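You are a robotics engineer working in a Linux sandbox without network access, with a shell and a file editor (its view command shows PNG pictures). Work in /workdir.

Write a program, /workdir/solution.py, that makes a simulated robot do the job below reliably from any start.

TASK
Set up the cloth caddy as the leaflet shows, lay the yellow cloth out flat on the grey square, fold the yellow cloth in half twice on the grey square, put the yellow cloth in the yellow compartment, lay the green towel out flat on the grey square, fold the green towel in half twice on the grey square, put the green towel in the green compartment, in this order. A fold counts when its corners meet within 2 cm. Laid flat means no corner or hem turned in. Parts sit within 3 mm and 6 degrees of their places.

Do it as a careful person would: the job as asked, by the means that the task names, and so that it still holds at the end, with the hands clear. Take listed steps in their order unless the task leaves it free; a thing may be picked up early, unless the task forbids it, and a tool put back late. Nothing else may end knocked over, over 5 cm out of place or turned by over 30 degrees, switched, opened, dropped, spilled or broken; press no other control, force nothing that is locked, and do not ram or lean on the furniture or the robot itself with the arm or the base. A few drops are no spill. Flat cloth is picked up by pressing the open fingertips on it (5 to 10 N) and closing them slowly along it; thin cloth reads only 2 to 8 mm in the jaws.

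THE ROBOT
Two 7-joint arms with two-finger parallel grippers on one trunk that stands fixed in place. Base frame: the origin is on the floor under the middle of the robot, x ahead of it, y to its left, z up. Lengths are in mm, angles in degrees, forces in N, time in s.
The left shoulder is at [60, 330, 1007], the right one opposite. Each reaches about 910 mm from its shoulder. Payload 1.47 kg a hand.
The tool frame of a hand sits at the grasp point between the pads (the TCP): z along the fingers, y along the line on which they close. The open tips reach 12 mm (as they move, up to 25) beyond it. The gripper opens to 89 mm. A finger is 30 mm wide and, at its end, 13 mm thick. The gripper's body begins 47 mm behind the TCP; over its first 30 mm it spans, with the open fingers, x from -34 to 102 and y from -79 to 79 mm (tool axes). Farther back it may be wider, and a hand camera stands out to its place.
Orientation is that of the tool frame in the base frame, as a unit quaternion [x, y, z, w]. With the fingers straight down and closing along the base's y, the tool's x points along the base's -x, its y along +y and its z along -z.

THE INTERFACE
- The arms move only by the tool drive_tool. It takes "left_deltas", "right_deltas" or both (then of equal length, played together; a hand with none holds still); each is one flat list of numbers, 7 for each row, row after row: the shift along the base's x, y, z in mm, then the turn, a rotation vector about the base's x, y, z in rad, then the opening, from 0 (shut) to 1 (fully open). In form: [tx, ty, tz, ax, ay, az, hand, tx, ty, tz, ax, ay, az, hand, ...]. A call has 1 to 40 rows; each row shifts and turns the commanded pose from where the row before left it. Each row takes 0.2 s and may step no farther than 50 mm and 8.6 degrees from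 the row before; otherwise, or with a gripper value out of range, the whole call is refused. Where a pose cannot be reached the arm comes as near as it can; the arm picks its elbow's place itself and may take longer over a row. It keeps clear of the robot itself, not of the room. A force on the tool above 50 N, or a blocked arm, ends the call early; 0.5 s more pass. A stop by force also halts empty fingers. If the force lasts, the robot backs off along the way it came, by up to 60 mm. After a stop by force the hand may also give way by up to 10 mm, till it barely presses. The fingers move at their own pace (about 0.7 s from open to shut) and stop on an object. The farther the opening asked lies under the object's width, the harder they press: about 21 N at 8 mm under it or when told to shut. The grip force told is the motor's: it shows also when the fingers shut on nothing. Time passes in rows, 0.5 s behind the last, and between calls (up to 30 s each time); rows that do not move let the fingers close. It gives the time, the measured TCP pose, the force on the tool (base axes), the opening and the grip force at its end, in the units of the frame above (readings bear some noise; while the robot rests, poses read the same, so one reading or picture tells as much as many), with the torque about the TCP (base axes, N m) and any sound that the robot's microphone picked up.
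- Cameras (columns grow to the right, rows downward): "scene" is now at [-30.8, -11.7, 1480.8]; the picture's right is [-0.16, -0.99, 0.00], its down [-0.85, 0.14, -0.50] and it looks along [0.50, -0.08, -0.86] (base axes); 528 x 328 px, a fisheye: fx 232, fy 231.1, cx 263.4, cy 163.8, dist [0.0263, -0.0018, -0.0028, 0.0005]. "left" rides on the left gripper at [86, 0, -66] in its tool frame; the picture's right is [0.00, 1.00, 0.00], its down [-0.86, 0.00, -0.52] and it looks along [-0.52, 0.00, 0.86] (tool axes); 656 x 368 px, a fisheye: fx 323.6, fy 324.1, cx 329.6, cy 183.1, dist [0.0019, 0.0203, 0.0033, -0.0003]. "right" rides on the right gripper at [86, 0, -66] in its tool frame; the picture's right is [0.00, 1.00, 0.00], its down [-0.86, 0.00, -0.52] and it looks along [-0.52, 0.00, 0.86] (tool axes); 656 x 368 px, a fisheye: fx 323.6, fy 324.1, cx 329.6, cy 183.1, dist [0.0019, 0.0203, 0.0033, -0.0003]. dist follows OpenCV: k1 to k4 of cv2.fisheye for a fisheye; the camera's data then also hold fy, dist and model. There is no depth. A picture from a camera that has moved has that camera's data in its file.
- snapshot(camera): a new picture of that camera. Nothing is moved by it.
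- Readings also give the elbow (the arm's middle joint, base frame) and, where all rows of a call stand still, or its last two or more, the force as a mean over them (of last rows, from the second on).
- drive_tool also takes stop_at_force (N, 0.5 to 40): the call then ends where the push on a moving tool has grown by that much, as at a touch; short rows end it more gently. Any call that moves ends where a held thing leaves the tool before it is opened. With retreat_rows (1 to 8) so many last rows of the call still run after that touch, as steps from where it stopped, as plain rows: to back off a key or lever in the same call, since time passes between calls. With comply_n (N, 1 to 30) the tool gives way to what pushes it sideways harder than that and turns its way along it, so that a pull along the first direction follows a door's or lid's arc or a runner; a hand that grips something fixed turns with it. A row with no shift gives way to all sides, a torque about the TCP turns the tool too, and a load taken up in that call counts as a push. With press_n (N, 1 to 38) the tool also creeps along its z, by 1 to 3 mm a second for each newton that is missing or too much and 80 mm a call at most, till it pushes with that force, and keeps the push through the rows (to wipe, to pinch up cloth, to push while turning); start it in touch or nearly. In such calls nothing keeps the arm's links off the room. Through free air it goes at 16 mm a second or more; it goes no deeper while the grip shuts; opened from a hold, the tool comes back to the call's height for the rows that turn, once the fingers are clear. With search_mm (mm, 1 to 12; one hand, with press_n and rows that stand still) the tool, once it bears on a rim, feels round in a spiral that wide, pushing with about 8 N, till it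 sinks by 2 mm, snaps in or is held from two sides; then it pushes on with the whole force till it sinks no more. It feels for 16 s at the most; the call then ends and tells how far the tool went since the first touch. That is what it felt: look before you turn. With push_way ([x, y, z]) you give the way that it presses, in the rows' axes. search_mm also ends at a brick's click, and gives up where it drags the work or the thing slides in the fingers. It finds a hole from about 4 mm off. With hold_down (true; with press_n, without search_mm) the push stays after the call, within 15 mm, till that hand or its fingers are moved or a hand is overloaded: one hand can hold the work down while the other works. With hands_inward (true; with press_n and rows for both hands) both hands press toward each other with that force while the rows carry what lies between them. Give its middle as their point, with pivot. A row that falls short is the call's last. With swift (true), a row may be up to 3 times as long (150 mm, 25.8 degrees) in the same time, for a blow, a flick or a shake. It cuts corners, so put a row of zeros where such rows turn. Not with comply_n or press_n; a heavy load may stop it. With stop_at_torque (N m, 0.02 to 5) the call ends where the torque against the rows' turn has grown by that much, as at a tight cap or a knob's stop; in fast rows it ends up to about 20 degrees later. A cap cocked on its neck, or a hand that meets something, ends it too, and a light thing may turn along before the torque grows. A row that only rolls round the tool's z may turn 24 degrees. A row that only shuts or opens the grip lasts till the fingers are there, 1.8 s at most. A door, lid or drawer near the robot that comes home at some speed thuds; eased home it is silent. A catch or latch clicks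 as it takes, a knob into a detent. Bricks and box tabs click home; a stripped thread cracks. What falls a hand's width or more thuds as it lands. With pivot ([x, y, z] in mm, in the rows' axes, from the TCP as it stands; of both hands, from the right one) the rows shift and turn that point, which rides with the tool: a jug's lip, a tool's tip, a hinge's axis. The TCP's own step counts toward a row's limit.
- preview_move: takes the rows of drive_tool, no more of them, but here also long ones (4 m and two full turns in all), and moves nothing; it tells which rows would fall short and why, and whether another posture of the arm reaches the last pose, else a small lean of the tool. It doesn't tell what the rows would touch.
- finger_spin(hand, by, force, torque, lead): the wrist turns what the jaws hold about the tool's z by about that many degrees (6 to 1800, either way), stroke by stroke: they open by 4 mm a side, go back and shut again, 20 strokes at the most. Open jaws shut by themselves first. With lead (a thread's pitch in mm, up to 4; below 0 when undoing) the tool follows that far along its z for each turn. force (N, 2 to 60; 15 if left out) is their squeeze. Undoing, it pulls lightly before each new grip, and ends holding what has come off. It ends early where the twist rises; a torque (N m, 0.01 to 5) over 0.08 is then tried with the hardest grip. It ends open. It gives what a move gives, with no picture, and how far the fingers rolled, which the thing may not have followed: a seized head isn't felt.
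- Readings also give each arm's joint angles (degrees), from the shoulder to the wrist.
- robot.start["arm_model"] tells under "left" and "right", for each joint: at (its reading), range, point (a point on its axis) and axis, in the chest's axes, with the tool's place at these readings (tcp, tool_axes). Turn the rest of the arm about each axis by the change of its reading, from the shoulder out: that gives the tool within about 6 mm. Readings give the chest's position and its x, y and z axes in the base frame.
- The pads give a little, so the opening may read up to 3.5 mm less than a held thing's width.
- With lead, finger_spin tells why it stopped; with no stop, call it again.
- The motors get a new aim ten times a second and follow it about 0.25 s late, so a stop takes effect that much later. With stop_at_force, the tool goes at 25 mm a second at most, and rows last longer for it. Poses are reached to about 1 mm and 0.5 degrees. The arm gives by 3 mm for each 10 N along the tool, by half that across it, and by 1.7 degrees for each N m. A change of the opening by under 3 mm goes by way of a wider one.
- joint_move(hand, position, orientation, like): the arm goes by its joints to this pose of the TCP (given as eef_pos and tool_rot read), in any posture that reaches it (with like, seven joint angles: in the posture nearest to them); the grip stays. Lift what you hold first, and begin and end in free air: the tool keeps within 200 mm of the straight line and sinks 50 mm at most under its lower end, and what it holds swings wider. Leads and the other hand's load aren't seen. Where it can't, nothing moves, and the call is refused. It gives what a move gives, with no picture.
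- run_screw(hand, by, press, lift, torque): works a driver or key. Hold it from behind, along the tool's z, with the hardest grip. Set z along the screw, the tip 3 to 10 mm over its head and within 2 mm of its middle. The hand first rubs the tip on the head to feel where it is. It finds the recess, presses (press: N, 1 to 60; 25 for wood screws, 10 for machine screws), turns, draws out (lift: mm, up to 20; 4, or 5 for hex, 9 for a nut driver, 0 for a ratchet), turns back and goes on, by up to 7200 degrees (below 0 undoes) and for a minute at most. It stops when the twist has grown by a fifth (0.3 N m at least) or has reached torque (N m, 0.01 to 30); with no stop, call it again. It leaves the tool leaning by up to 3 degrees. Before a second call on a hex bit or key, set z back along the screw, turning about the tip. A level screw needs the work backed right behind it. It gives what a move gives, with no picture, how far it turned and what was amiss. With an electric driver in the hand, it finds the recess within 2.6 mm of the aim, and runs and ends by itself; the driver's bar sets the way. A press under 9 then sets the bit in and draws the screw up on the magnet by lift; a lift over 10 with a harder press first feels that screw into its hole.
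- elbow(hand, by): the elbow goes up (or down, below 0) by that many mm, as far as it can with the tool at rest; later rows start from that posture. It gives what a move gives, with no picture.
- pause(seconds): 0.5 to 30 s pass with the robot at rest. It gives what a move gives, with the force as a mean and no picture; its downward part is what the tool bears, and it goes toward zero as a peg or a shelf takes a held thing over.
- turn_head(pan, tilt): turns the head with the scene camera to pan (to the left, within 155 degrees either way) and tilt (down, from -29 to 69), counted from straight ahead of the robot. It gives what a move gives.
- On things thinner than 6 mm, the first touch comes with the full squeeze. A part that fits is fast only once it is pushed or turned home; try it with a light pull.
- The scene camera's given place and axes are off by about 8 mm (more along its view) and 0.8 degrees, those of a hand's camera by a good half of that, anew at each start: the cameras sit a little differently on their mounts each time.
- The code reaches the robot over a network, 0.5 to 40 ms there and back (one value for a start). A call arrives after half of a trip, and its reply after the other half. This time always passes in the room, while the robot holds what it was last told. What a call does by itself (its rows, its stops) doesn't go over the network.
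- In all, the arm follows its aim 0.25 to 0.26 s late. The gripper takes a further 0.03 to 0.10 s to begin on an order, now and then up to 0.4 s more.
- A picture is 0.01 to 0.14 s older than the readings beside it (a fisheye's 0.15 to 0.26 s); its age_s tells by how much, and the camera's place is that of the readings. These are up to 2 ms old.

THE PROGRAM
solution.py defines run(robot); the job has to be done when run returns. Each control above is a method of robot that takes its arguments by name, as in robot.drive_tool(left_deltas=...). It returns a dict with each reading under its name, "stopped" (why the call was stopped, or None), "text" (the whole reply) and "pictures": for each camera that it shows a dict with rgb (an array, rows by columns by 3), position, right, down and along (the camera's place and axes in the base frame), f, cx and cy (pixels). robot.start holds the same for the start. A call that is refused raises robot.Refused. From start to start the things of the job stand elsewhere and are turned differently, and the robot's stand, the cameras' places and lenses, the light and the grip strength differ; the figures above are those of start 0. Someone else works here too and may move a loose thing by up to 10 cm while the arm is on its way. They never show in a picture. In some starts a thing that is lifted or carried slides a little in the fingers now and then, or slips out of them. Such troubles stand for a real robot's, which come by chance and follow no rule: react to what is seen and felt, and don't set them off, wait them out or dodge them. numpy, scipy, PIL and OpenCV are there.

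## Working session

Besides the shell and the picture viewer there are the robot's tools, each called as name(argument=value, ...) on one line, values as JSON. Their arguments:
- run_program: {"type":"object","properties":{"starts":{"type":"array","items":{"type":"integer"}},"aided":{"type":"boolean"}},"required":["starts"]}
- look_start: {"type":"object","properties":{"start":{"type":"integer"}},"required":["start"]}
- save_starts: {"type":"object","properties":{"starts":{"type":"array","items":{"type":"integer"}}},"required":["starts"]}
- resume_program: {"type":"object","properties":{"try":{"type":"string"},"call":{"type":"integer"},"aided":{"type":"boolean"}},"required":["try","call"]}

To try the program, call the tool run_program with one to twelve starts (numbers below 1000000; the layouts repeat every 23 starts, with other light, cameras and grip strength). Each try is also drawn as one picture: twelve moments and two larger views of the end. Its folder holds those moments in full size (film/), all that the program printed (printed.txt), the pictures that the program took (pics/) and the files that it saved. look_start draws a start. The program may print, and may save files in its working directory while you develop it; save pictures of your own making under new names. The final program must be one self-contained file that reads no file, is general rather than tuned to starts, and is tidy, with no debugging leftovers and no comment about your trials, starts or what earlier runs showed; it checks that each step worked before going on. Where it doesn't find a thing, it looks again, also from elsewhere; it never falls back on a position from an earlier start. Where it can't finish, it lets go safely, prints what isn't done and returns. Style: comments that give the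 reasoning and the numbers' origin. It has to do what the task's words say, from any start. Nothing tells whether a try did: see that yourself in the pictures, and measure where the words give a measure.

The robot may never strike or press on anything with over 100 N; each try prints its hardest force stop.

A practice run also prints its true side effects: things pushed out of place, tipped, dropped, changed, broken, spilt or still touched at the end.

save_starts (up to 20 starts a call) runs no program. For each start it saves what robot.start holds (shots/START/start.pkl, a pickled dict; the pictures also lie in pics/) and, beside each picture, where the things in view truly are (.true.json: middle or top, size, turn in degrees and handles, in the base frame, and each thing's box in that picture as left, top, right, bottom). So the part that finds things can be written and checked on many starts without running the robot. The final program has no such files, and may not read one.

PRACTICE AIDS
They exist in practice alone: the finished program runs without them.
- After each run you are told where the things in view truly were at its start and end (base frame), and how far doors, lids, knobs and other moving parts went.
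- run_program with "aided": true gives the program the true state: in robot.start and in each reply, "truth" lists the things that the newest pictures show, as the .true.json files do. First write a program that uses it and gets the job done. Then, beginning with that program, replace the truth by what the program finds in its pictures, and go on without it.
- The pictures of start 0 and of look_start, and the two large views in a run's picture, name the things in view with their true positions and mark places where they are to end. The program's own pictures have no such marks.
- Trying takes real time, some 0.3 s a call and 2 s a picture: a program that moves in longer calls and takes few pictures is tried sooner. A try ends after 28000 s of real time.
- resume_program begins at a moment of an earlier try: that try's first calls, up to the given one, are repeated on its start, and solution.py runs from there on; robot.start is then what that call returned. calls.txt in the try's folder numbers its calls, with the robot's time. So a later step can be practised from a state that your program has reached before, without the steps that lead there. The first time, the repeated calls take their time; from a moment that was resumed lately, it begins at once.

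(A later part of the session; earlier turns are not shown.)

View /workdir/dev/m.png

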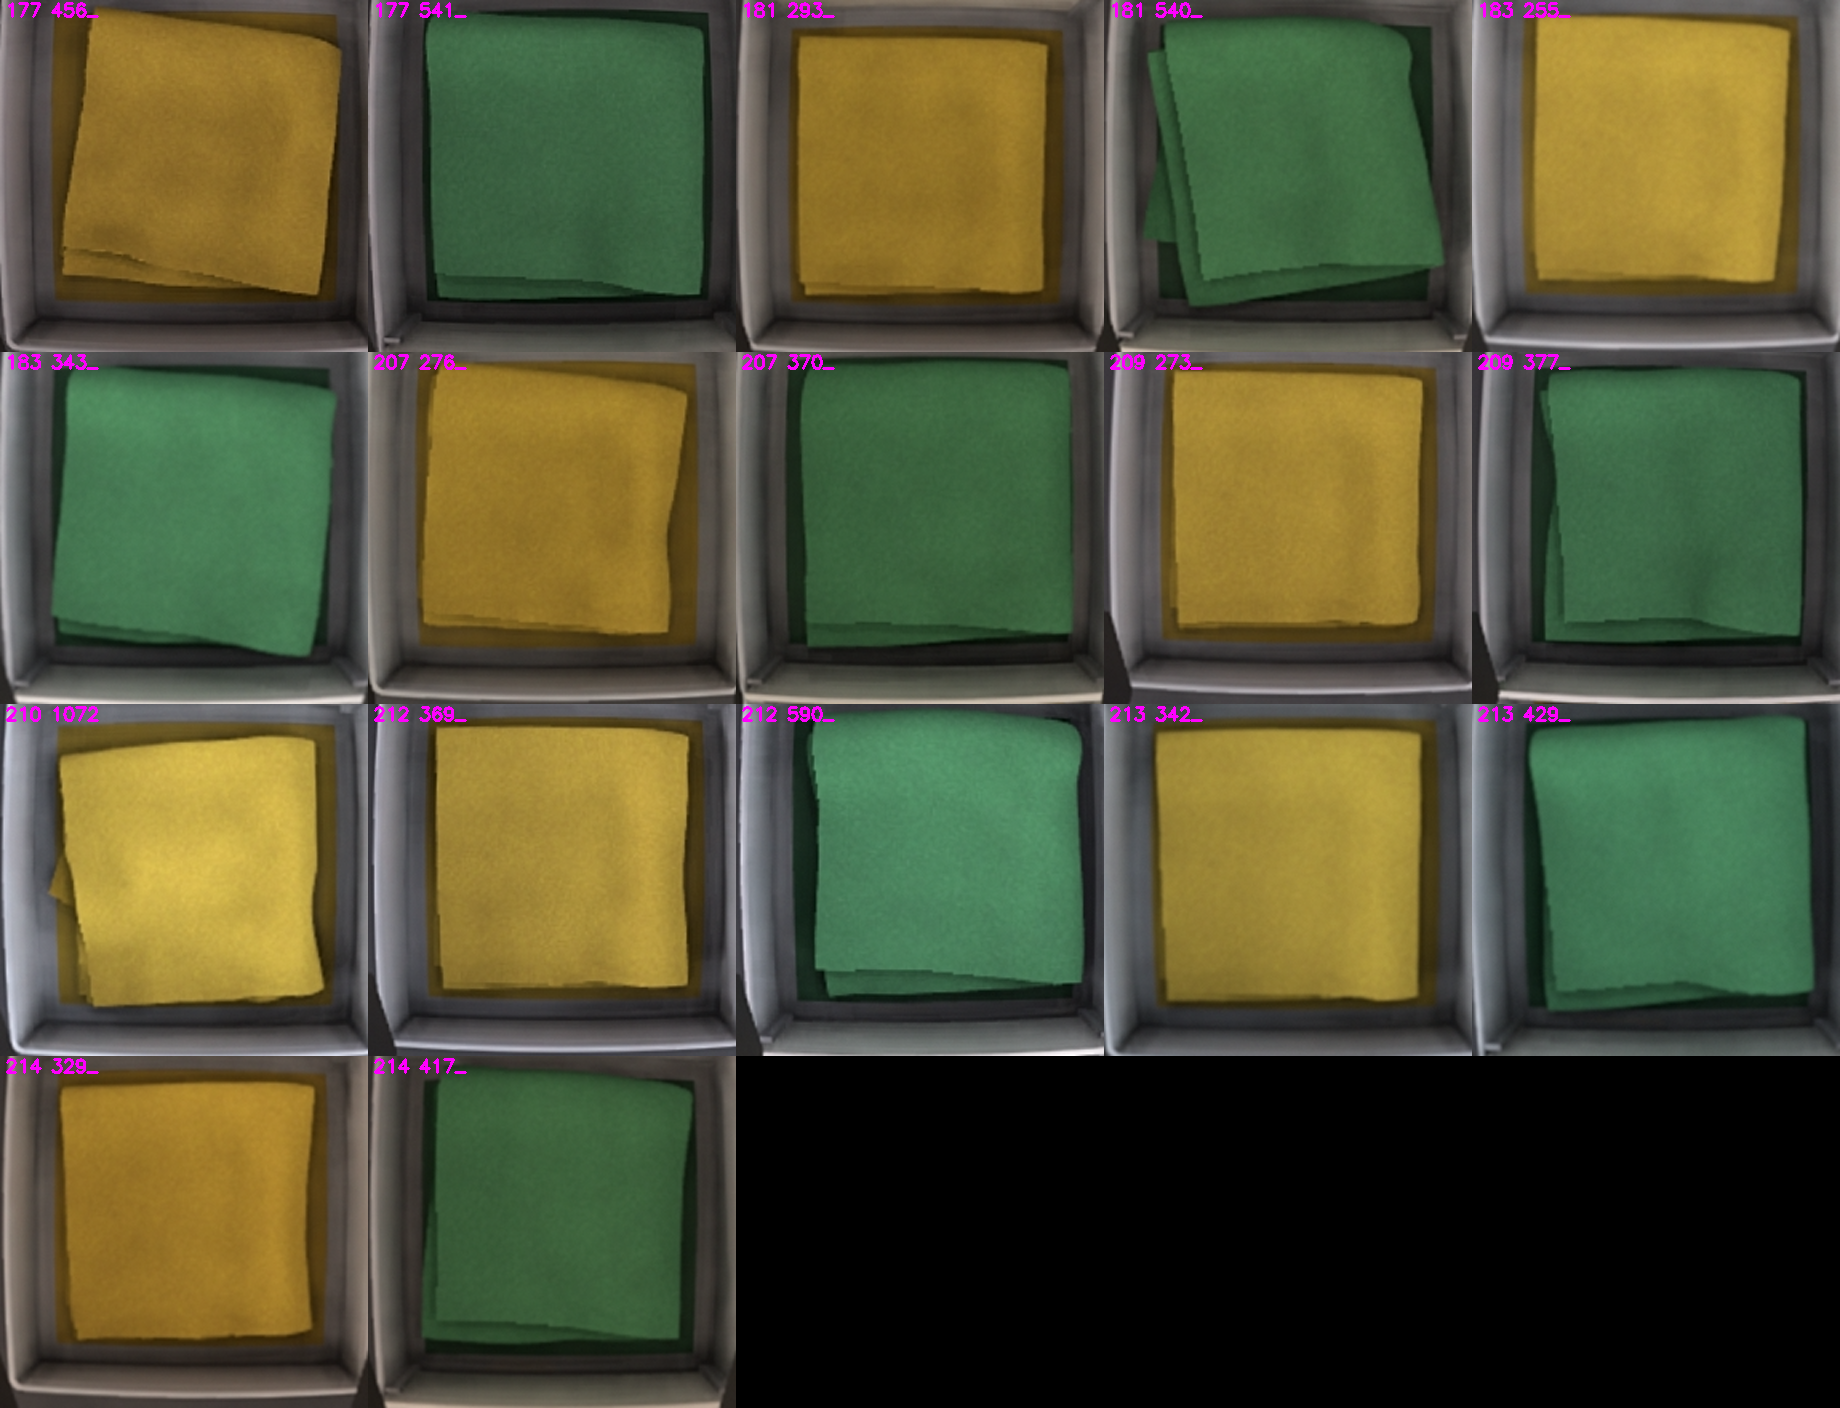

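View /workdir/dev/m2.png

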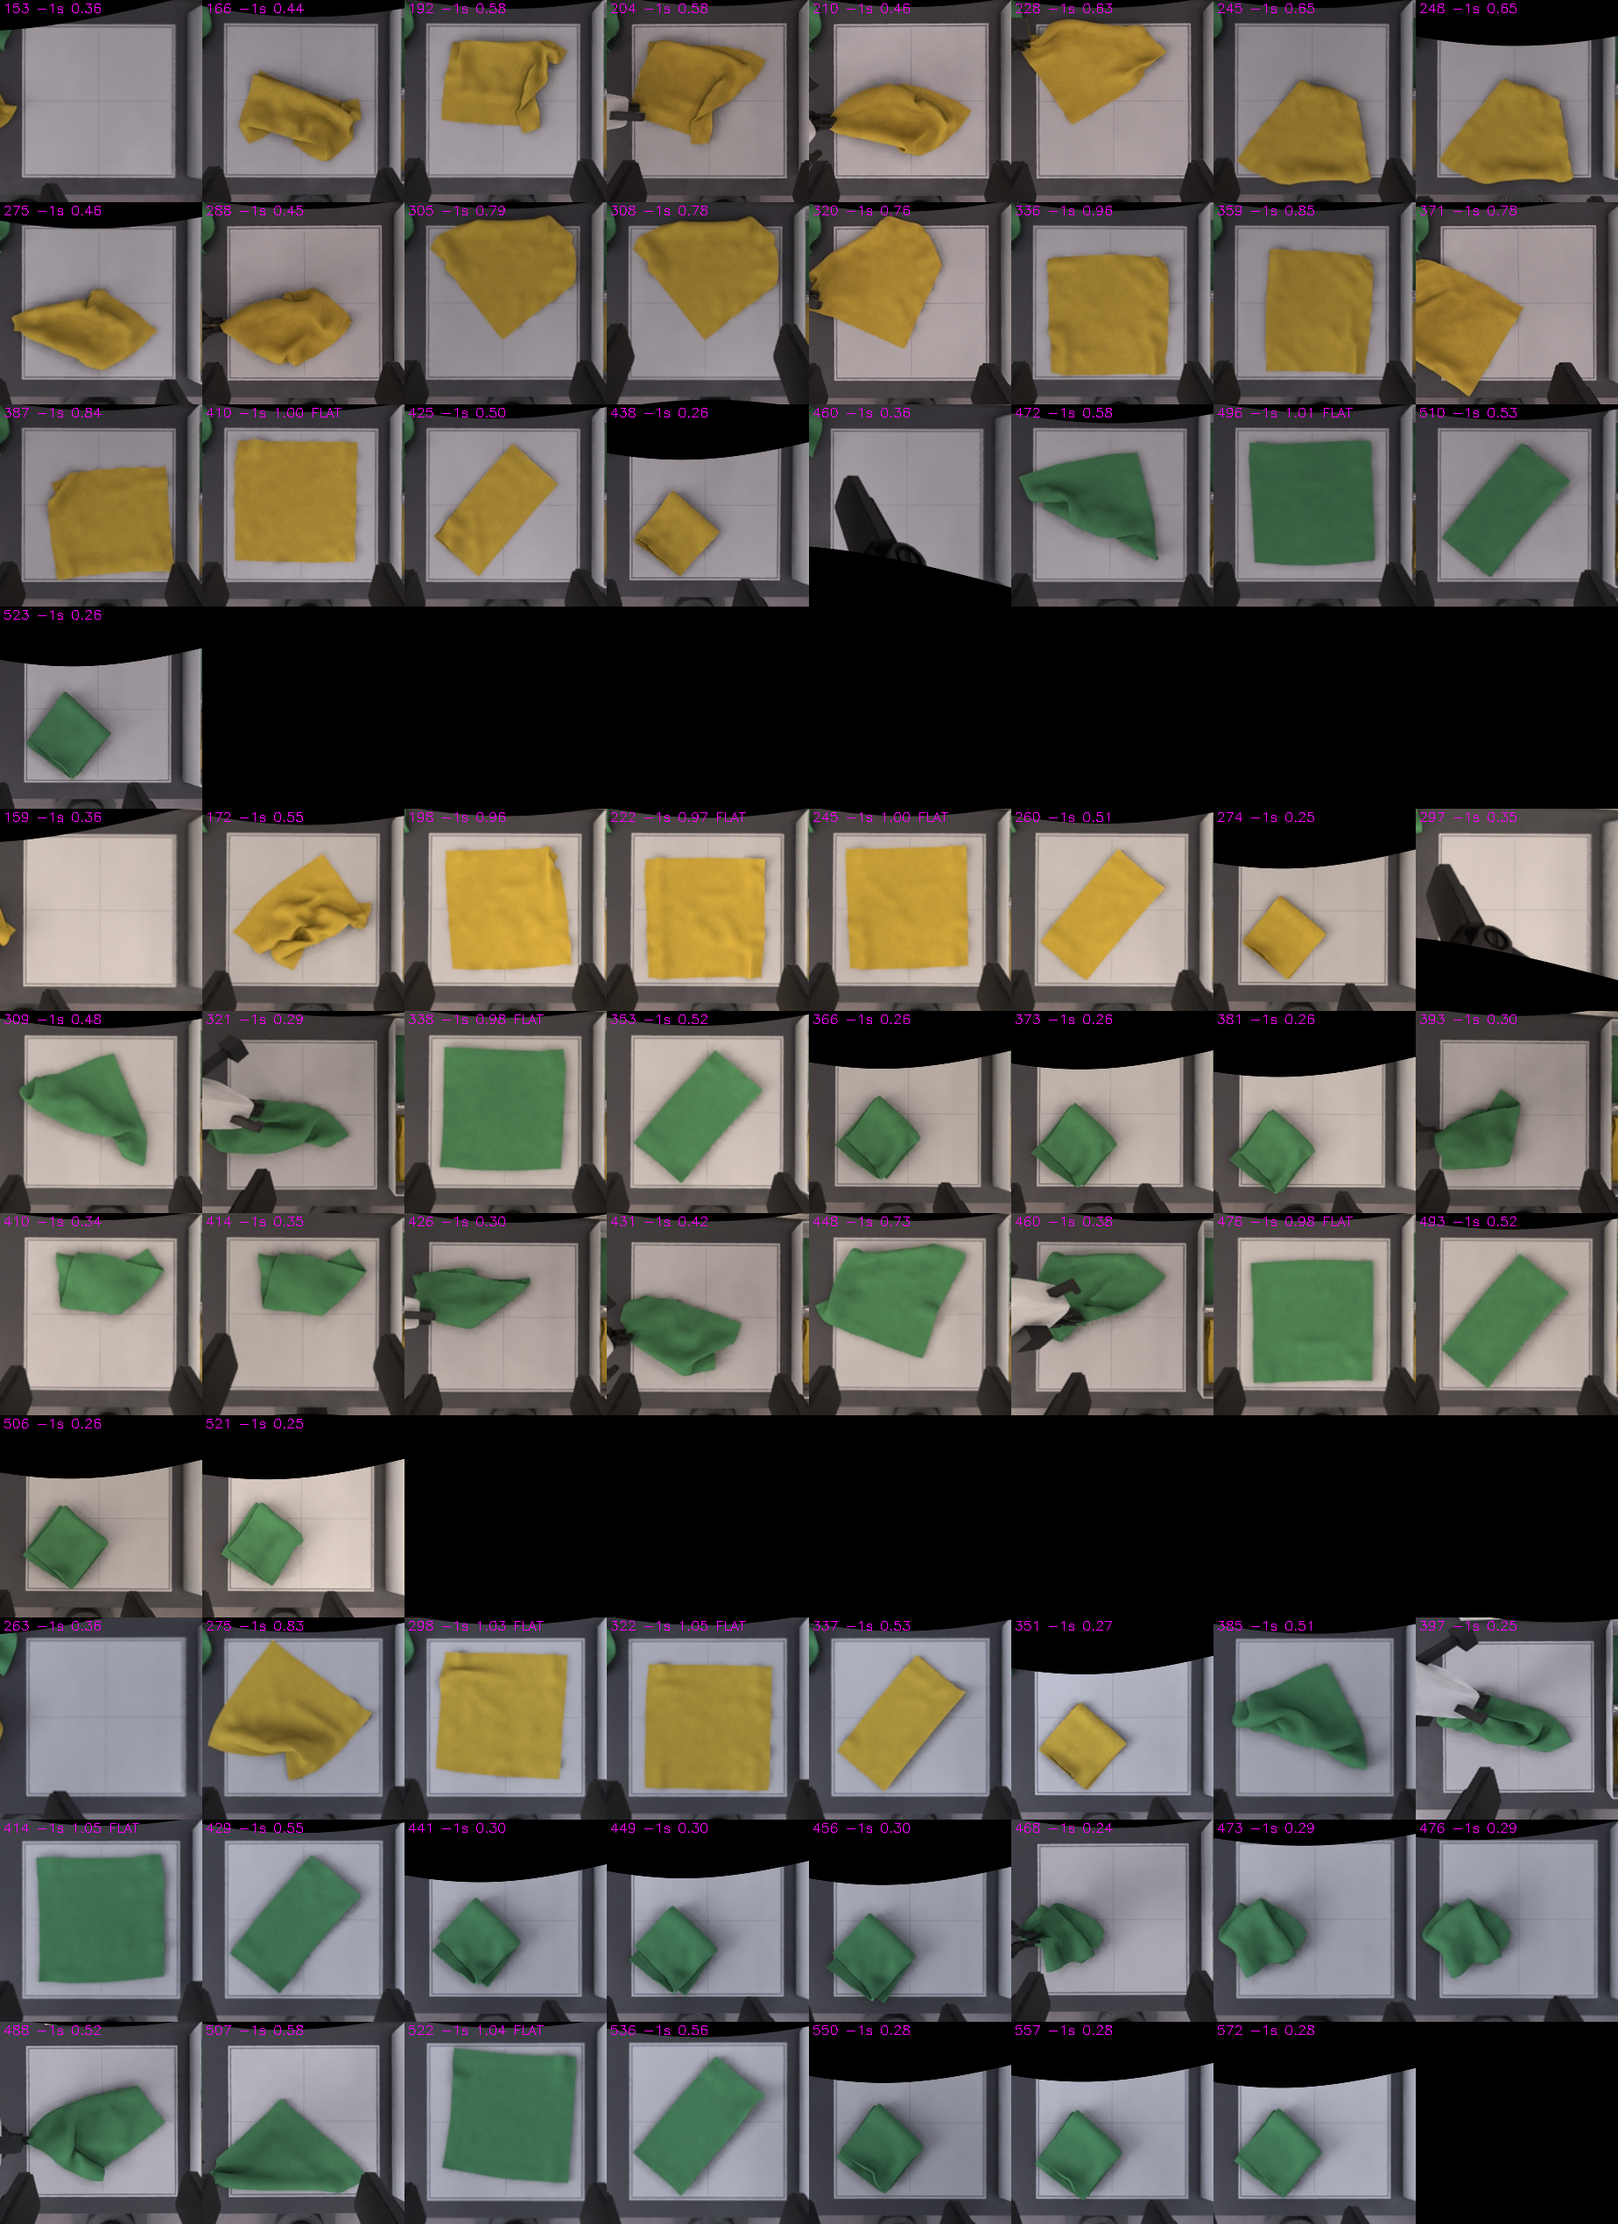

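```bash
cd /workdir; wc -l src/*.py solution.py; cat src/p4_cloth.py
```

```text
    14 src/m_caddy.py
    18 src/m_cloth.py
    47 src/m_drop.py
    42 src/m_ins.py
   123 src/m_land.py
   104 src/m_land2.py
    96 src/m_peel.py
    77 src/m_scoop.py
    24 src/m_servo.py
   110 src/m_stow.py
   295 src/p1_motion.py
   201 src/p2_vision.py
   613 src/p3_caddy.py
   663 src/p4_cloth.py
   314 src/p5_fold.py
    55 src/x_stow.py
  1983 solution.py
  4779 total


# ---------------------------------------------------------------- the cloths in pictures

CLOTH = 275                                 # the side of either cloth, measured in the pictures
THICK = {'yellow': 2.3, 'green': 4.5}       # what one layer reads when pinched, that is doubled and squeezed
PINCH = {'yellow': 46, 'green': 54}         # the least opening that gathers a safe ridge; the towel is stiffer
HAND_WIDTH = 160                            # across the open fingers' linkage
SEAM = 0.04                                 # a hem or fold on the cloth shows as a step in brightness of 4 % a mm
PATIENCE = 2000                             # s; about three times what the whole job needs if nothing goes wrong
SLANT = 50                                  # the bearing across the cloth when it is folded once


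@dataclass
class Scoop:
    """How several layers are taken by their edge: one finger holds them down, the other pushes them up into a ridge."""
    step: float                     # their height under a fingertip
    jaw: float                      # wide enough for the ridge to lift the lowest layer between the pads
    push: float                     # hard enough for the lowest layer not to slide under the finger
    least: float                    # what the jaws have to read, in layers; a pack needs clearly more than three
    shares: tuple = (-0.5, 0.5)     # of the push: -1 if all is on the outer finger, +1 on the inner one


# The yellow pack's edge is low; the outer finger gets most of the push, so that it can't ride over it.
SCOOP = {'yellow': {2: Scoop(3.2, 47, 15, 1.12), 4: Scoop(3.2, 47, 15, 3.3, (-0.6, -0.26))},
         'green': {2: Scoop(7.2, 46, 9, 1.12), 4: Scoop(9.5, 76, 23, 3.3)}}


def outline_of(mask, grid):
    """Points 1 mm apart round the mask, counterclockwise."""
    line = max(cv2.findContours(mask.astype(np.uint8), cv2.RETR_EXTERNAL, cv2.CHAIN_APPROX_NONE)[0], key=cv2.contourArea)
    points = grid.xy(line[:, 0])
    if cross(points, np.roll(points, -1, 0)).sum() < 0:
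        points = points[::-1]
    points = ndi.gaussian_filter1d(points, 1.0, axis=0, mode='wrap')
    points = np.vstack([points, points[:1]])
    run = np.r_[0, np.cumsum(norm(np.diff(points, axis=0)))]
    return np.stack([np.interp(np.arange(run[-1]), run, xy) for xy in points.T], 1)


def line_through(points):
    """A point on the best line, its direction from the first point on, and the scatter about it."""
    middle = points.mean(0)
    _, spread, axes = np.linalg.svd(points - middle, full_matrices=False)
    return middle, axes[0] * np.sign(axes[0] @ (points[-1] - points[0])), spread[1] / np.sqrt(len(points))


@dataclass
class Corner:
    tip: np.ndarray
    inward: np.ndarray
    index: int          # along the outline
    doubt: float        # about 2 for a true corner of the cloth, 8 for a mere bulge
    angle: float = 0


def corners_of(outline, leg=26):
    """Where the outline bends sharply. A true corner is square and pointed and has straight legs."""
    before, after = np.roll(outline, 10, 0) - outline, np.roll(outline, -10, 0) - outline
    bend = 180 - np.degrees(np.arctan2(cross(after, before), (before * after).sum(1))) % 360
    corners = []
    for i in np.flatnonzero((bend > 40) & (bend == ndi.maximum_filter1d(bend, 17, mode='wrap'))):
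        legs = (outline.take(i + way * np.arange(4, leg), 0, mode='wrap') for way in (-1, 1))
        (p, d, rough), (q, e, rough_too) = map(line_through, legs)
        angle = (bearing(d) - bearing(e)) % 360
        if 25 < angle < 150:
            tip = p + d * cross(q - p, e) / cross(d, e)
            blunt = norm(outline - tip).min()
            doubt = abs(angle - 90) / 15 + blunt / 1.2 + max(rough, rough_too) / 0.4
            corners.append(Corner(tip, unit(d + e), i, doubt, angle))
    return corners


def brightness_steps(view, grid, z):
    """By what part of itself the brightness changes in a mm."""
    light = np.log(cv2.GaussianBlur(view.plan(view.rgb[..., 1], grid, z).astype(np.float32), (0, 0), 1.2) + 8)
    return np.hypot(ndi.sobel(light, 0), ndi.sobel(light, 1)) / 8


class Shape:
    """What a picture from above shows of a cloth whose edges lie at height z."""

    def __init__(self, view, grid, mask, z):
        self.outline = outline_of(mask, grid)
        self.centre, self.cover = grid.middle(mask), mask.sum() / CLOTH ** 2
        # The outermost points: far left, far right, near right and near left.
        self.turn = wrap(oblong(self.outline)[3], 90)
        self.quad = self.outline[[np.argmax(self.outline @ heading(self.turn + way)) for way in (45, -45, -135, 135)]]
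        self.sides = norm(self.quad - np.roll(self.quad, -1, 0))
        self.fill = mask.sum() / cv2.contourArea(self.quad.astype(np.float32))
        steps = brightness_steps(view, grid, z) * ndi.binary_erosion(mask, iterations=5)
        self.seams, self.depths = grid.points[steps > SEAM], ndi.distance_transform_edt(mask)[steps > SEAM]
        self.corners = corners_of(self.outline)
        for corner in self.corners:
            near = norm(grid.points - corner.tip - 22 * corner.inward) < 26
            corner.doubt += abs(corner.angle - 90) / 15 + np.clip((np.sort(steps[near])[-40] - 0.018) * 60, 0, 2.5)
        for p in cv2.approxPolyDP(cv2.convexHull(self.outline.astype(np.float32)), 7, True)[:, 0]:
            if all(norm(corner.tip - p) > 30 for corner in self.corners):
                self.corners.append(self.bulge(np.argmin(norm(self.outline - p))))
        self.image, self.grid, self.mask = view.plan(view.rgb, grid, z), grid, mask  #D

    def bulge(self, i):
        along = self.outline[(i + 18) % len(self.outline)] - self.outline[i - 18]
        return Corner(self.outline[i], unit(vec(-along[1], along[0])), i, 8)

    def edge(self, p, way):
        """Where the line from p along way leaves the cloth."""
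        near = np.abs(cross(self.outline - p, way)) < 1.5
        return p + way * ((self.outline[near] - p) @ way).max()

    def side(self, way):
        """The middle of the edge that faces about the bearing way, and the bearing that it truly faces."""
        ends = [self.outline[np.argmax(self.outline @ heading(way + turn))] for turn in (-45, 45)]
        way += wrap(bearing(ends[1] - ends[0]) - 90 - way)
        return self.edge(np.mean(ends, 0), heading(way)), way

    def blunt(self):
        """The outermost points that are no true corners."""
        return [p for p in self.quad if not any(norm(c.tip - p) < 10 and 60 < c.angle < 108 for c in self.corners)]

    def flat(self):
        """A corner turned in leaves a blunt one, and a hem turned in takes 4 % or more of the area."""
        return (not self.blunt() and self.cover > 0.965 and 0.96 < self.fill < 1.06
                and self.sides.min() > 0.93 * CLOTH and len(self.seams) < 400)

    def save(self, tag, marks={}):  #D
        im = self.image[..., ::-1].copy(); px = lambda p: tuple(int(x) for x in ((self.grid.centre - p[:2]) / self.grid.mm + self.grid.half)[::-1])  #D
        for p in self.outline[::4]: im[px(p)[::-1]] = (255, 0, 0)  #D
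        for c in self.corners: cv2.circle(im, px(c.tip), 3, (0, 0, 255), 1); cv2.putText(im, '%.1f/%d' % (c.doubt, c.angle), (px(c.tip)[0] + 6, px(c.tip)[1] - 6), 0, 0.42, (255, 255, 255), 1)  #D
        for h, p in marks.items(): cv2.putText(im, h[0].upper(), (px(p)[0] - 5, px(p)[1] + 5), 0, 0.6, (255, 0, 255), 2)  #D
        self.tag = tag; cv2.imwrite(f'top{tag}.png', im)  #D


# ---------------------------------------------------------------- handling a cloth

def leaning_to_reach(hand, p, yaw):
    """Beyond 695 from the shoulder, each degree of lean gains some 4 mm."""
    return attitude(yaw, np.clip((radius(hand, p) - 695) / 4, 0, 40), azimuth(hand, p))


def within_wrist(hand, p, yaw):
    middle = 180 + azimuth(hand, p)
    return np.clip(yaw, middle - 165, middle + 165)


def clearance(places):
    """How far each hand's place is from the other's arm, seen from above."""
    gaps = []
    for hand in BOTH:
        arm, other = places[hand][:2] - SHOULDER[hand], places[OTHER[hand]][:2] - SHOULDER[hand]
        gaps.append(norm(other - arm * np.clip(other @ arm / (arm @ arm), 0, 1)))
    return min(gaps)


def squaring(corners):
    """The side of the square (+1 far, -1 near) for the hem between two corners, and each hand's turn to lay it there.

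    The hem stays on the side of the cloth where it is now, so that no hand turns far.
    """
    hem = corners[L].tip - corners[R].tip
    way, turn = 1 if cross(corners[L].inward + corners[R].inward, hem) < 0 else -1, wrap(90 - bearing(hem))
    return way, {hand: turn + np.clip(wrap(bearing(vec(-way, -SIDE[hand])) - bearing(corner.inward) - turn), -50, 50)
                 for hand, corner in corners.items()}


def wishes_for(corners):
    """The ridges are best gathered along the hems that are to hang down."""
    way, twists = squaring(corners)
    return {hand: dict(ridge=-SIDE[hand] * way * 45, twist=twists[hand]) for hand in BOTH}


class Cloth:
    """One cloth on its way from its heap to its compartment."""

    def __init__(self, arms, colour, square, caddy):
        self.arms, self.colour, self.square, self.caddy = arms, colour, square, caddy
        self.jaw, self.thick = PINCH[colour], THICK[colour]
        self.place = None           # where it should be now
        self.shunned = vec(0, 0)    # points to the side whose corners are the worse ones to take, longer the worse
        self.gripped = {}           # the bearing of each held corner's middle line, counted from the hand's yaw
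        self.turn_over = False      # whether the next spread is to lay it on its other face
        self.doubled = False        # whether its corners are likely to lie on one another
        self.scuffs = 0             # how often a scoop has missed the edge that is to be taken next
        self.tag = ''; self.cap = 1e9  #D

    # -- looking

    def shown(self, view, grid, z):
        """Where its colour shows, leaving out the caddy, whose floor has the same."""
        return (view.plan(view.colourness(self.colour), grid, z) > 0.5) & ~self.caddy.covers(grid.points, 5)

    def patches(self, view, grid, z):
        """The patches of its colour on the table, largest first, without the leaflet that stands behind the square."""
        found = grid.blobs(self.shown(view, grid, z), 3000, 1.3 * CLOTH ** 2)
        found = [blob for blob in found if np.all(np.abs(grid.middle(blob) - self.square) < (270, 700))]
        return sorted(found, key=np.sum, reverse=True)

    def view_of(self, p, height):
        # From a little nearer than p, so that the open fingers hide nothing of a flat cloth.
        hand = min(BOTH, key=lambda hand: radius(hand, p))
        short = max(0, radius(hand, p) - 680)
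        view = self.arms.look(hand, p - (25, 0) - short * heading(azimuth(hand, p)), height, 180, np.degrees(short / height))
        for hand in BOTH:
            self.arms.untwist(hand)
        return view

    def look(self, layers=1):
        def guesses():
            if self.place is not None:
                yield self.place
            for scene in scene_views(self.arms):
                grid = Grid(self.square, (330, 750), 3)
                yield from (grid.middle(blob) for blob in self.patches(scene, grid, 15)[:3])

        if self.arms.last['time'] > PATIENCE:
            raise Failed(f'the {self.colour} cloth has taken too long')
        z = self.thick * (layers - 0.5)
        for guess in guesses():
            for _ in range(3):
                view, grid = self.view_of(guess, 410 if layers < 4 else 330), Grid(guess, 270)
                found = self.patches(view, grid, z)
                shape = Shape(view, grid, ndi.binary_fill_holes(found[0]), z) if found else None
                if shape and norm(shape.centre - guess) < 70:
                    self.place = shape.centre
                    shape.save(f'{self.arms.shots:03d}{self.tag}'); log('look', shape.tag, 't', self.arms.last['time'], 'cover', shape.cover, 'centre', shape.centre, 'sides', shape.sides, 'fill', shape.fill, 'seams', len(shape.seams), 'oblong', vec(*oblong(shape.outline)[1:]))  #D
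                    return shape
                hand = self.hooked()
                if hand:
                    self.unhook(hand)
                    guess = self.place
                elif shape:
                    guess = shape.centre
                else:
                    break
        raise Failed(f'the {self.colour} cloth was not found on the table')

    def unmoved(self, shape):
        """Whether the right hand, now close above the cloth, still sees it within 8 of its outline."""
        view, grid = self.arms.view(R), Grid(self.arms.p[R], 130, 2)

        def area(outline):
            pixels = ((grid.centre - outline) / grid.mm + grid.half)[:, ::-1].astype(np.int32)
            return cv2.fillPoly(np.zeros(grid.points.shape[:2], np.uint8), [cv2.convexHull(pixels)], 1)

        # A crease stands up to 30 high, and from so near it seems to lie farther out.
        raised = view.eye[:2] + (shape.outline - view.eye[:2]) * view.eye[2] / (view.eye[2] - 30)
        white = view.plan(view.whiteness(), grid, 0)
        bare = white > 0.5 * np.percentile(white, 98)
        wrong = (self.shown(view, grid, 0) & ~ndi.binary_dilation(area(np.vstack([shape.outline, raised])), iterations=4)
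                 | bare & ndi.binary_erosion(area(shape.outline), iterations=6))
        log('  unmoved', wrong.sum())  #D
        return wrong.sum() * grid.mm ** 2 < 400

    def within_reach(self, hand, corner):
        """A finger beside the pinch takes 40 of room; leaning, the hand gets 775 from its shoulder."""
        p = corner.tip + 32 * corner.inward
        return radius(hand, p) < 775 and not self.caddy.covers(p, 42)

    def on_square(self, shape, tips=0):
        return np.abs(shape.outline - self.square).max() < SQUARE + tips

    # -- pinching and letting go

    def pinch(self, poses, jaw, heap=9, force=7):
        """Presses the open fingers on the cloth at {hand: (p, a)}, closes them slowly and lifts a little."""
        arms = self.arms

        def at_height(z):
            # A leaning finger, 30 wide, touches with its corner first.
            return {hand: (*tips_at(at(p, z + 15 * np.sin(np.radians(norm(a[1:])))), a), jaw)
                    for hand, (p, a) in poses.items()}

        arms.path([at_height(90), at_height(heap)])
        arms.path([at_height(-10)], stop_at_force=3)
        arms.jaw.update(dict.fromkeys(poses, 0))
        widths = (*[jaw] * 3 * (len(poses) - 1), *np.arange(jaw - 9, 8, -11.5), 0, 0)
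< truncated lines 296-428 >
...a finger')

    def put_down(self):
        """Frees both hands after a step that went wrong, without letting the cloth fall."""
        arms = self.arms
        holding = [hand for hand in BOTH if arms.holds(hand)]
        if holding and arms.p[holding[0]][2] > 100:
            spare = OTHER[holding[0]]
            arms.path([{spare: (None, None, 54)}, {spare: PARK[spare]}])
            self.trail(holding[0])
        self.let_go(BOTH)

    # -- laying it flat

    def doubt(self, shape, corner):
        side = np.clip((corner.tip - shape.centre) @ unit(self.shunned) / 100, -0.8, 0.8)
        return min(corner.doubt + norm(self.shunned) * side, 8.5)

    def best_pair(self, shape):
        """Two corners, one for each hand, that seem to be the ends of one hem or else of a diagonal; or None."""
        choices = []
        for left, right in permutations(shape.corners, 2):
            corners, apart, way = {L: left, R: right}, norm(left.tip - right.tip), unit(left.tip - right.tip)
            far = max(radius(hand, c.tip + 32 * c.inward) for hand, c in corners.items())
            if not (apart > 105 and way[1] > -0.25 and self.within_reach(L, left) and self.within_reach(R, right)):
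                continue
            i, j = sorted((left.index, right.index))
            arcs = shape.outline[i:j], np.vstack([shape.outline[j:], shape.outline[:i]])
            crooked = min(np.abs(cross(arc - left.tip, way)).max() for arc in arcs)
            between = abs(wrap(bearing(left.inward) - bearing(right.inward)))
            doubts = sorted(self.doubt(shape, corner) for corner in (left, right))
            hem = min(crooked / 9, 3) + abs(between - 90) / 22 + min(shape.cover, 1) * abs(apart - CLOTH) / 18
            cost = (doubts[0] + 0.7 * doubts[1] + (hem if apart < 1.17 * CLOTH else 10.5)
                    + max(0, far - 715) / 25 + 0.7 * (1 - way[1]))
            choices.append((cost, corners))
        cost, corners = min(choices, key=lambda choice: choice[0], default=(np.inf, None))
        return corners if cost < 17 else None

    def take_pair(self, corners):
        """Pinches both corners or, if the right one is in the left hand's way or slips off, another in its stead."""
        arms, wishes = self.arms, wishes_for(corners)
        poses = {hand: self.corner_pose(hand, corners[hand], self.jaw, **wishes[hand]) for hand in BOTH}
        right = poses[R][0]
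        crowded = clearance({L: poses[L][0], R: right}) < HAND_WIDTH
        arms.path([{L: self.hover(*poses[L], self.jaw), R: PARK[R] if crowded else self.hover(*poses[R], self.jaw)}])
        if not self.take_corner(L, corners[L], **wishes[L]):
            return False
        if not crowded and self.take_corner(R, corners[R], **wishes[R]):
            return True
        # The left hand swings its corner round the other one, till there is room for the right.
        arm = arms.p[L][:2] - right
        for part in np.linspace(0, 1, 11):
            to = right + max(0.92 * norm(arm), HAND_WIDTH + 45) * heading(bearing(arm) + part * wrap(90 - bearing(arm)))
            if clearance({L: to, R: right}) > HAND_WIDTH + 40:
                break
        a = leaning_to_reach(L, to, arms.a[L][0] + part * wishes[L]['twist']) + attitude(0, 15, -90)
        arms.path([{R: (at(arms.p[R], max(arms.p[R][2], 200)), None, self.jaw)}])
        arms.move(L, at(to, 60), a, step=25)
        return self.take_partner(7) or self.trail_and_take_partner()

    def take_partner(self, worst):
        """While the left hand holds a corner, the right one looks for the other end of a hem and takes it."""
        arms, left, z = self.arms, self.held(L), self.thick / 2
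        spot = self.square + (-25, min(arms.p[L][1] - self.square[1] - 180, 100))
        arms.move(R, *camera_over(spot, 410), FULL_OPENING, wait=3)
        view, grid = arms.view(R), Grid(spot, 300)
        found = self.patches(view, grid, z)
        if not found:
            return False
        shape = Shape(view, grid, ndi.binary_fill_holes(found[0]), z)

        def cost(corner):
            p = corner.tip + 32 * corner.inward
            if not self.within_reach(R, corner) or clearance({L: arms.p[L], R: p}) < HAND_WIDTH + 3:
                return np.inf
            # The pinch has gathered up some 20 of the hem.
            return (min(corner.doubt, 8) + min(abs(norm(corner.tip - left.tip) - (CLOTH - 20)) / 22, 4.2)
                    + max(0, radius(R, p) - 715) / 25)

        right = min(shape.corners, key=cost)
        shape.save(f'{arms.shots:03d}_p', {L: arms.p[L], R: right.tip + 32 * right.inward}); log('  partner', shape.tag, cost(right), norm(right.tip - left.tip))  #D
        return cost(right) < worst and self.take_corner(R, right, **wishes_for({L: left, R: right})[R])

    def trail_and_take_partner(self):
        self.arms.path([{R: (at(self.arms.p[R], max(self.arms.p[R][2], 150)),)}, {R: PARK[R]}])
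        log('  trail')  #D
        return self.trail(L) and self.take_partner(20)

    def take_one(self, hand, shape, cost):
        """Pinches the point of the outline that costs least and is within reach."""
        corners = shape.corners + [shape.bulge(i) for i in range(0, len(shape.outline), 25)]
        corners = [corner for corner in corners if self.within_reach(hand, corner)]
        if not corners:
            raise Failed(f'the {self.colour} cloth is out of reach')
        # Corners near the table's front edge, which is 40 short of the square's, come last.
        corner = min(corners, key=lambda c: cost(c) + 20 * (c.tip[0] < self.square[0] - 185)
                     + max(0, radius(hand, c.tip + 32 * c.inward) - 755) / 3)
        shape.save(shape.tag, {hand: corner.tip + 32 * corner.inward})  #D
        self.shunned = vec(0, 0)
        self.arms.path([{OTHER[hand]: PARK[OTHER[hand]]}])
        return self.take_corner(hand, corner)

    def pulled_taut(self, waypoint, force=1.5):
        """Parts the hands till the cloth between them is taut, and returns how far they are apart."""
        for hand in BOTH:
            self.arms.sync(hand)
        self.arms.path([waypoint], stop_at_force=force)
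        return norm(self.arms.place(L) - self.arms.place(R))

    def spread(self, heaped, again=False):
        """Hangs the cloth up by the two held corners and lays it on the square. False if it is still in the hands."""
        arms, shunned, self.shunned = self.arms, self.shunned, vec(0, 0)
        way, twists = squaring({hand: self.held(hand) for hand in BOTH})
        yaws = {hand: within_wrist(hand, self.square + (100 * way, 110 * SIDE[hand]), arms.a[hand][0] + twists[hand])
                for hand in BOTH}
        width = norm(arms.p[L] - arms.p[R])
        if heaped:
            # Pulled open low over the table first, so that it doesn't hang twisted.
            along, middle = unit((arms.p[L] - arms.p[R])[:2]), (arms.p[L] + arms.p[R])[:2] / 2
            room = 160 - abs(along[0]) * CLOTH / 2
            middle = vec(np.clip(middle[0], self.square[0] - 20 - room, self.square[0] - 20 + room),
                         max(middle[1], self.square[1] - 160 + along[1] * CLOTH / 2))

            def low(width):
                places = {hand: middle + SIDE[hand] * along * width / 2 for hand in BOTH}
                return {hand: (at(p, 75), leaning_to_reach(hand, p, arms.a[hand][0]) + attitude(0, 8, -90 * SIDE[hand]))
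                        for hand, p in places.items()}

            arms.path([low(width)])
            width = self.pulled_taut(low(CLOTH), 2)
            log('  low', width)  #D

        def both(x, z, width, lean, apart, y=0):
            # Leaning apart at the top keeps the wrists clear of each other.
            return {hand: (at(self.square + (x, y + SIDE[hand] * width / 2), z),
                           attitude(yaws[hand], lean, 0) + attitude(0, apart, -90 * SIDE[hand])) for hand in BOTH}

        arms.path([{hand: (arms.p[hand] + 100 * UP,) for hand in BOTH}, both(-25, 340, min(width - 8, CLOTH - 50), 10, 15)])
        width = self.pulled_taut(both(-25, 340, 1.3 * CLOTH, 10, 15)) - 5
        log('  way', way, 'stretched', width, arms.opening(L), arms.opening(R))  #D
        if not (arms.holds(L) and arms.holds(R)) or width > 1.3 * CLOTH - 10:
            return False
        if self.turn_over:
            way, self.turn_over = -way, False
            log('  turned over')  #D
        # The right hand stays within 125 of the square's middle, clear of the caddy.
        end, apart, y = way * (CLOTH / 2 - 14) - 8, np.clip((175 - width) / 3, 0, 15), max(0, width / 2 - 125)

        def before_end(by, z, down=0):
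            x = end - way * by
            lean = (1 - down) * max(15, (x + 105) / 9) + down * way * 12
            return both(x, z, width, lean, (1 - down) * 12 + down * apart, y)

        # One swift swing out and back: the lower hem flies outward and lands, and the rest is drawn off it.
        arms.path([before_end(130, CLOTH + 58)], wait=3)
        swing = ((170, CLOTH + 58), (250, CLOTH + 53), (290, CLOTH + 28), (240, CLOTH - 42), (160, CLOTH - 132, 0.4),
                 (95, 68, 0.8), (60, 48, 1), (30, 42, 1), (0, 38, 1))
        arms.path([before_end(*point) for point in swing], step=140, turn=20, swift=True, wait=1)
        # Corners that were just let go are the likeliest to be creased: better take the other two next.
        self.place, self.shunned = self.square, vec(way * (1 + max(way * shunned[0], 0)), 0)
        if apart > 4 or max(arms.p[hand][2] for hand in BOTH) > 52:
            return False
        if way < 0:
            arms.path([both(end - 4, 35, width, 0, 0, y)], step=10)
        if width > 0.95 * CLOTH and not again:
            # These were opposite corners. It lies as a triangle, whose tip is the left corner's neighbour.
            log('  triangle')  #D
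            self.doubled = True
            self.unpinch({R: vec(0, 0)}, self.jaw + 2)
            arms.move(L, arms.p[L] + (0, 8, 5), arms.a[L] + attitude(0, 20, -90))
            return self.take_partner(20) and self.spread(False, again=True)
        self.unpinch({hand: vec(0, 0.3 * SIDE[hand] * self.jaw) for hand in BOTH}, self.jaw + 2)
        return True

    def drag_in(self, shape):
        """Drags the cloth onto the square by one corner, which also draws it out."""
        arms = self.arms
        hand = L if shape.centre[1] > self.square[1] - 130 else R
        if self.take_one(hand, shape, lambda corner: self.doubt(shape, corner) - norm(corner.tip - shape.centre) / 200):
            to = self.square + (-15, 10) + 125 * unit(self.square - (35, 0) - shape.centre)
            if self.caddy.covers(np.linspace(arms.p[hand][:2], to, 20), 20).any():
                # From beyond the caddy it is lifted over, or it would take the caddy along.
                arms.rise([hand], 300)
                self.trail(hand)
            else:
                yaw = arms.a[hand][0] + np.clip(wrap(bearing(shape.centre - to) - bearing(self.held(hand).inward)), -60, 60)
                a = leaning_to_reach(hand, to, within_wrist(hand, to, yaw))
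                arms.path([{hand: (arms.p[hand] + 15 * UP,)}, {hand: (at(to, 45), a)}], step=35)
                self.place = to + 110 * unit(shape.centre - to)
        self.let_go([hand])

    def iron(self, shape, corner):
        """A corner that was pinched double keeps its crease and stands up. It is swept outward and pressed flat."""
        arms, out = self.arms, unit(corner - shape.centre)
        tip = shape.edge(oblong(shape.outline)[0], out)
        hand = min(BOTH, key=lambda hand: radius(hand, tip))
        a = leaning_to_reach(hand, tip, easy_yaw(hand, tip, bearing(out), 90))

        def closeup(tag):  #D
            way = bearing(out); b = attitude(within_wrist(hand, tip, easy_yaw(hand, tip, way + 90, 180)))  #D
            arms.path([{OTHER[hand]: PARK[OTHER[hand]], hand: (*tips_at(at(tip, 90), b), FULL_OPENING)}, {hand: tips_at(at(tip, 16), b)}], wait=3)  #D
            cv2.imwrite(f'peek{arms.shots:03d}{tag}.png', arms.view(hand).rgb[..., ::-1]); arms.rise([hand], 100)  #D
        closeup('knot')  #D
        arms.path([{hand: self.hover(tip, a, 0), OTHER[hand]: PARK[OTHER[hand]]}])
        # The fingertips pass 3 above the cloth, so that they meet nothing but the flap.
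        height = arms.feel(hand, at(tip - 28 * out, 3), a, 3) + 3
        arms.settle(hand, *tips_at(at(tip - 28 * out, height), a))
        arms.move(hand, *tips_at(at(tip + 2 * out, height), a), step=4)
        arms.press(hand, 20, 15)
        arms.lift_off([hand], 100, 20)
        closeup('unknot')  #D

    def astray(self, shape):
        return np.any(np.abs(shape.centre - self.square) > (115, 130))

    def lay_flat(self, shape=None):
        covers = []
        for _ in range(25):
            shape = shape or self.look()
            if shape.flat() and self.on_square(shape):
                self.turn_over = False
                log('FLAT', self.colour, self.arms.last['time'])  #D
                return shape
            if self.arms.last['time'] > self.cap: break  #D
            covers.append(shape.cover)
            if self.astray(shape):
                self.tag = '_d'  #D
                self.drag_in(shape)
            elif len(covers) > 1 and min(covers[-2:]) > 0.94 and len(shape.blunt()) == 1 and len(shape.seams) < 400:
                # A corner that is still turned in after a good spread will not fall open by itself.
                self.tag = '_k'  #D
                self.iron(shape, shape.blunt()[0])
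                # If that doesn't help, the flap lies underneath.
                covers, self.turn_over = [0], True
            else:
                # A pack (a quarter of the area) has all its corners in one place, and must hang by one first.
                stuck = shape.cover < 0.29 or len(covers) > 2 and max(covers[-3:]) < 0.66 and covers[-1] < covers[-3] + 0.08
                self.doubled = (self.doubled or stuck) and shape.cover < 0.75
                if len(covers) > 3 and min(covers[-4:]) > 0.8:
                    # A hem that stays tucked under through so many spreads falls open on the upper face.
                    covers, self.turn_over = covers[-1:], True
                pair = None if stuck else self.best_pair(shape)
                self.tag = '_s'  #D
                if pair:
                    shape.save(shape.tag, {h: c.tip + 32 * c.inward for h, c in pair.items()})  #D
                    taken = self.take_pair(pair)
                else:
                    covers = []
                    taken = (self.take_one(L, shape, lambda c: self.doubt(shape, c) - norm(c.tip - shape.centre) / 40)
                             and self.trail_and_take_partner())
                if not (taken and self.spread(shape.cover < 0.7)):
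                    self.tag = '_x'  #D
                    self.put_down()
            shape = None
        raise Failed(f'the {self.colour} cloth could not be laid flat')
```

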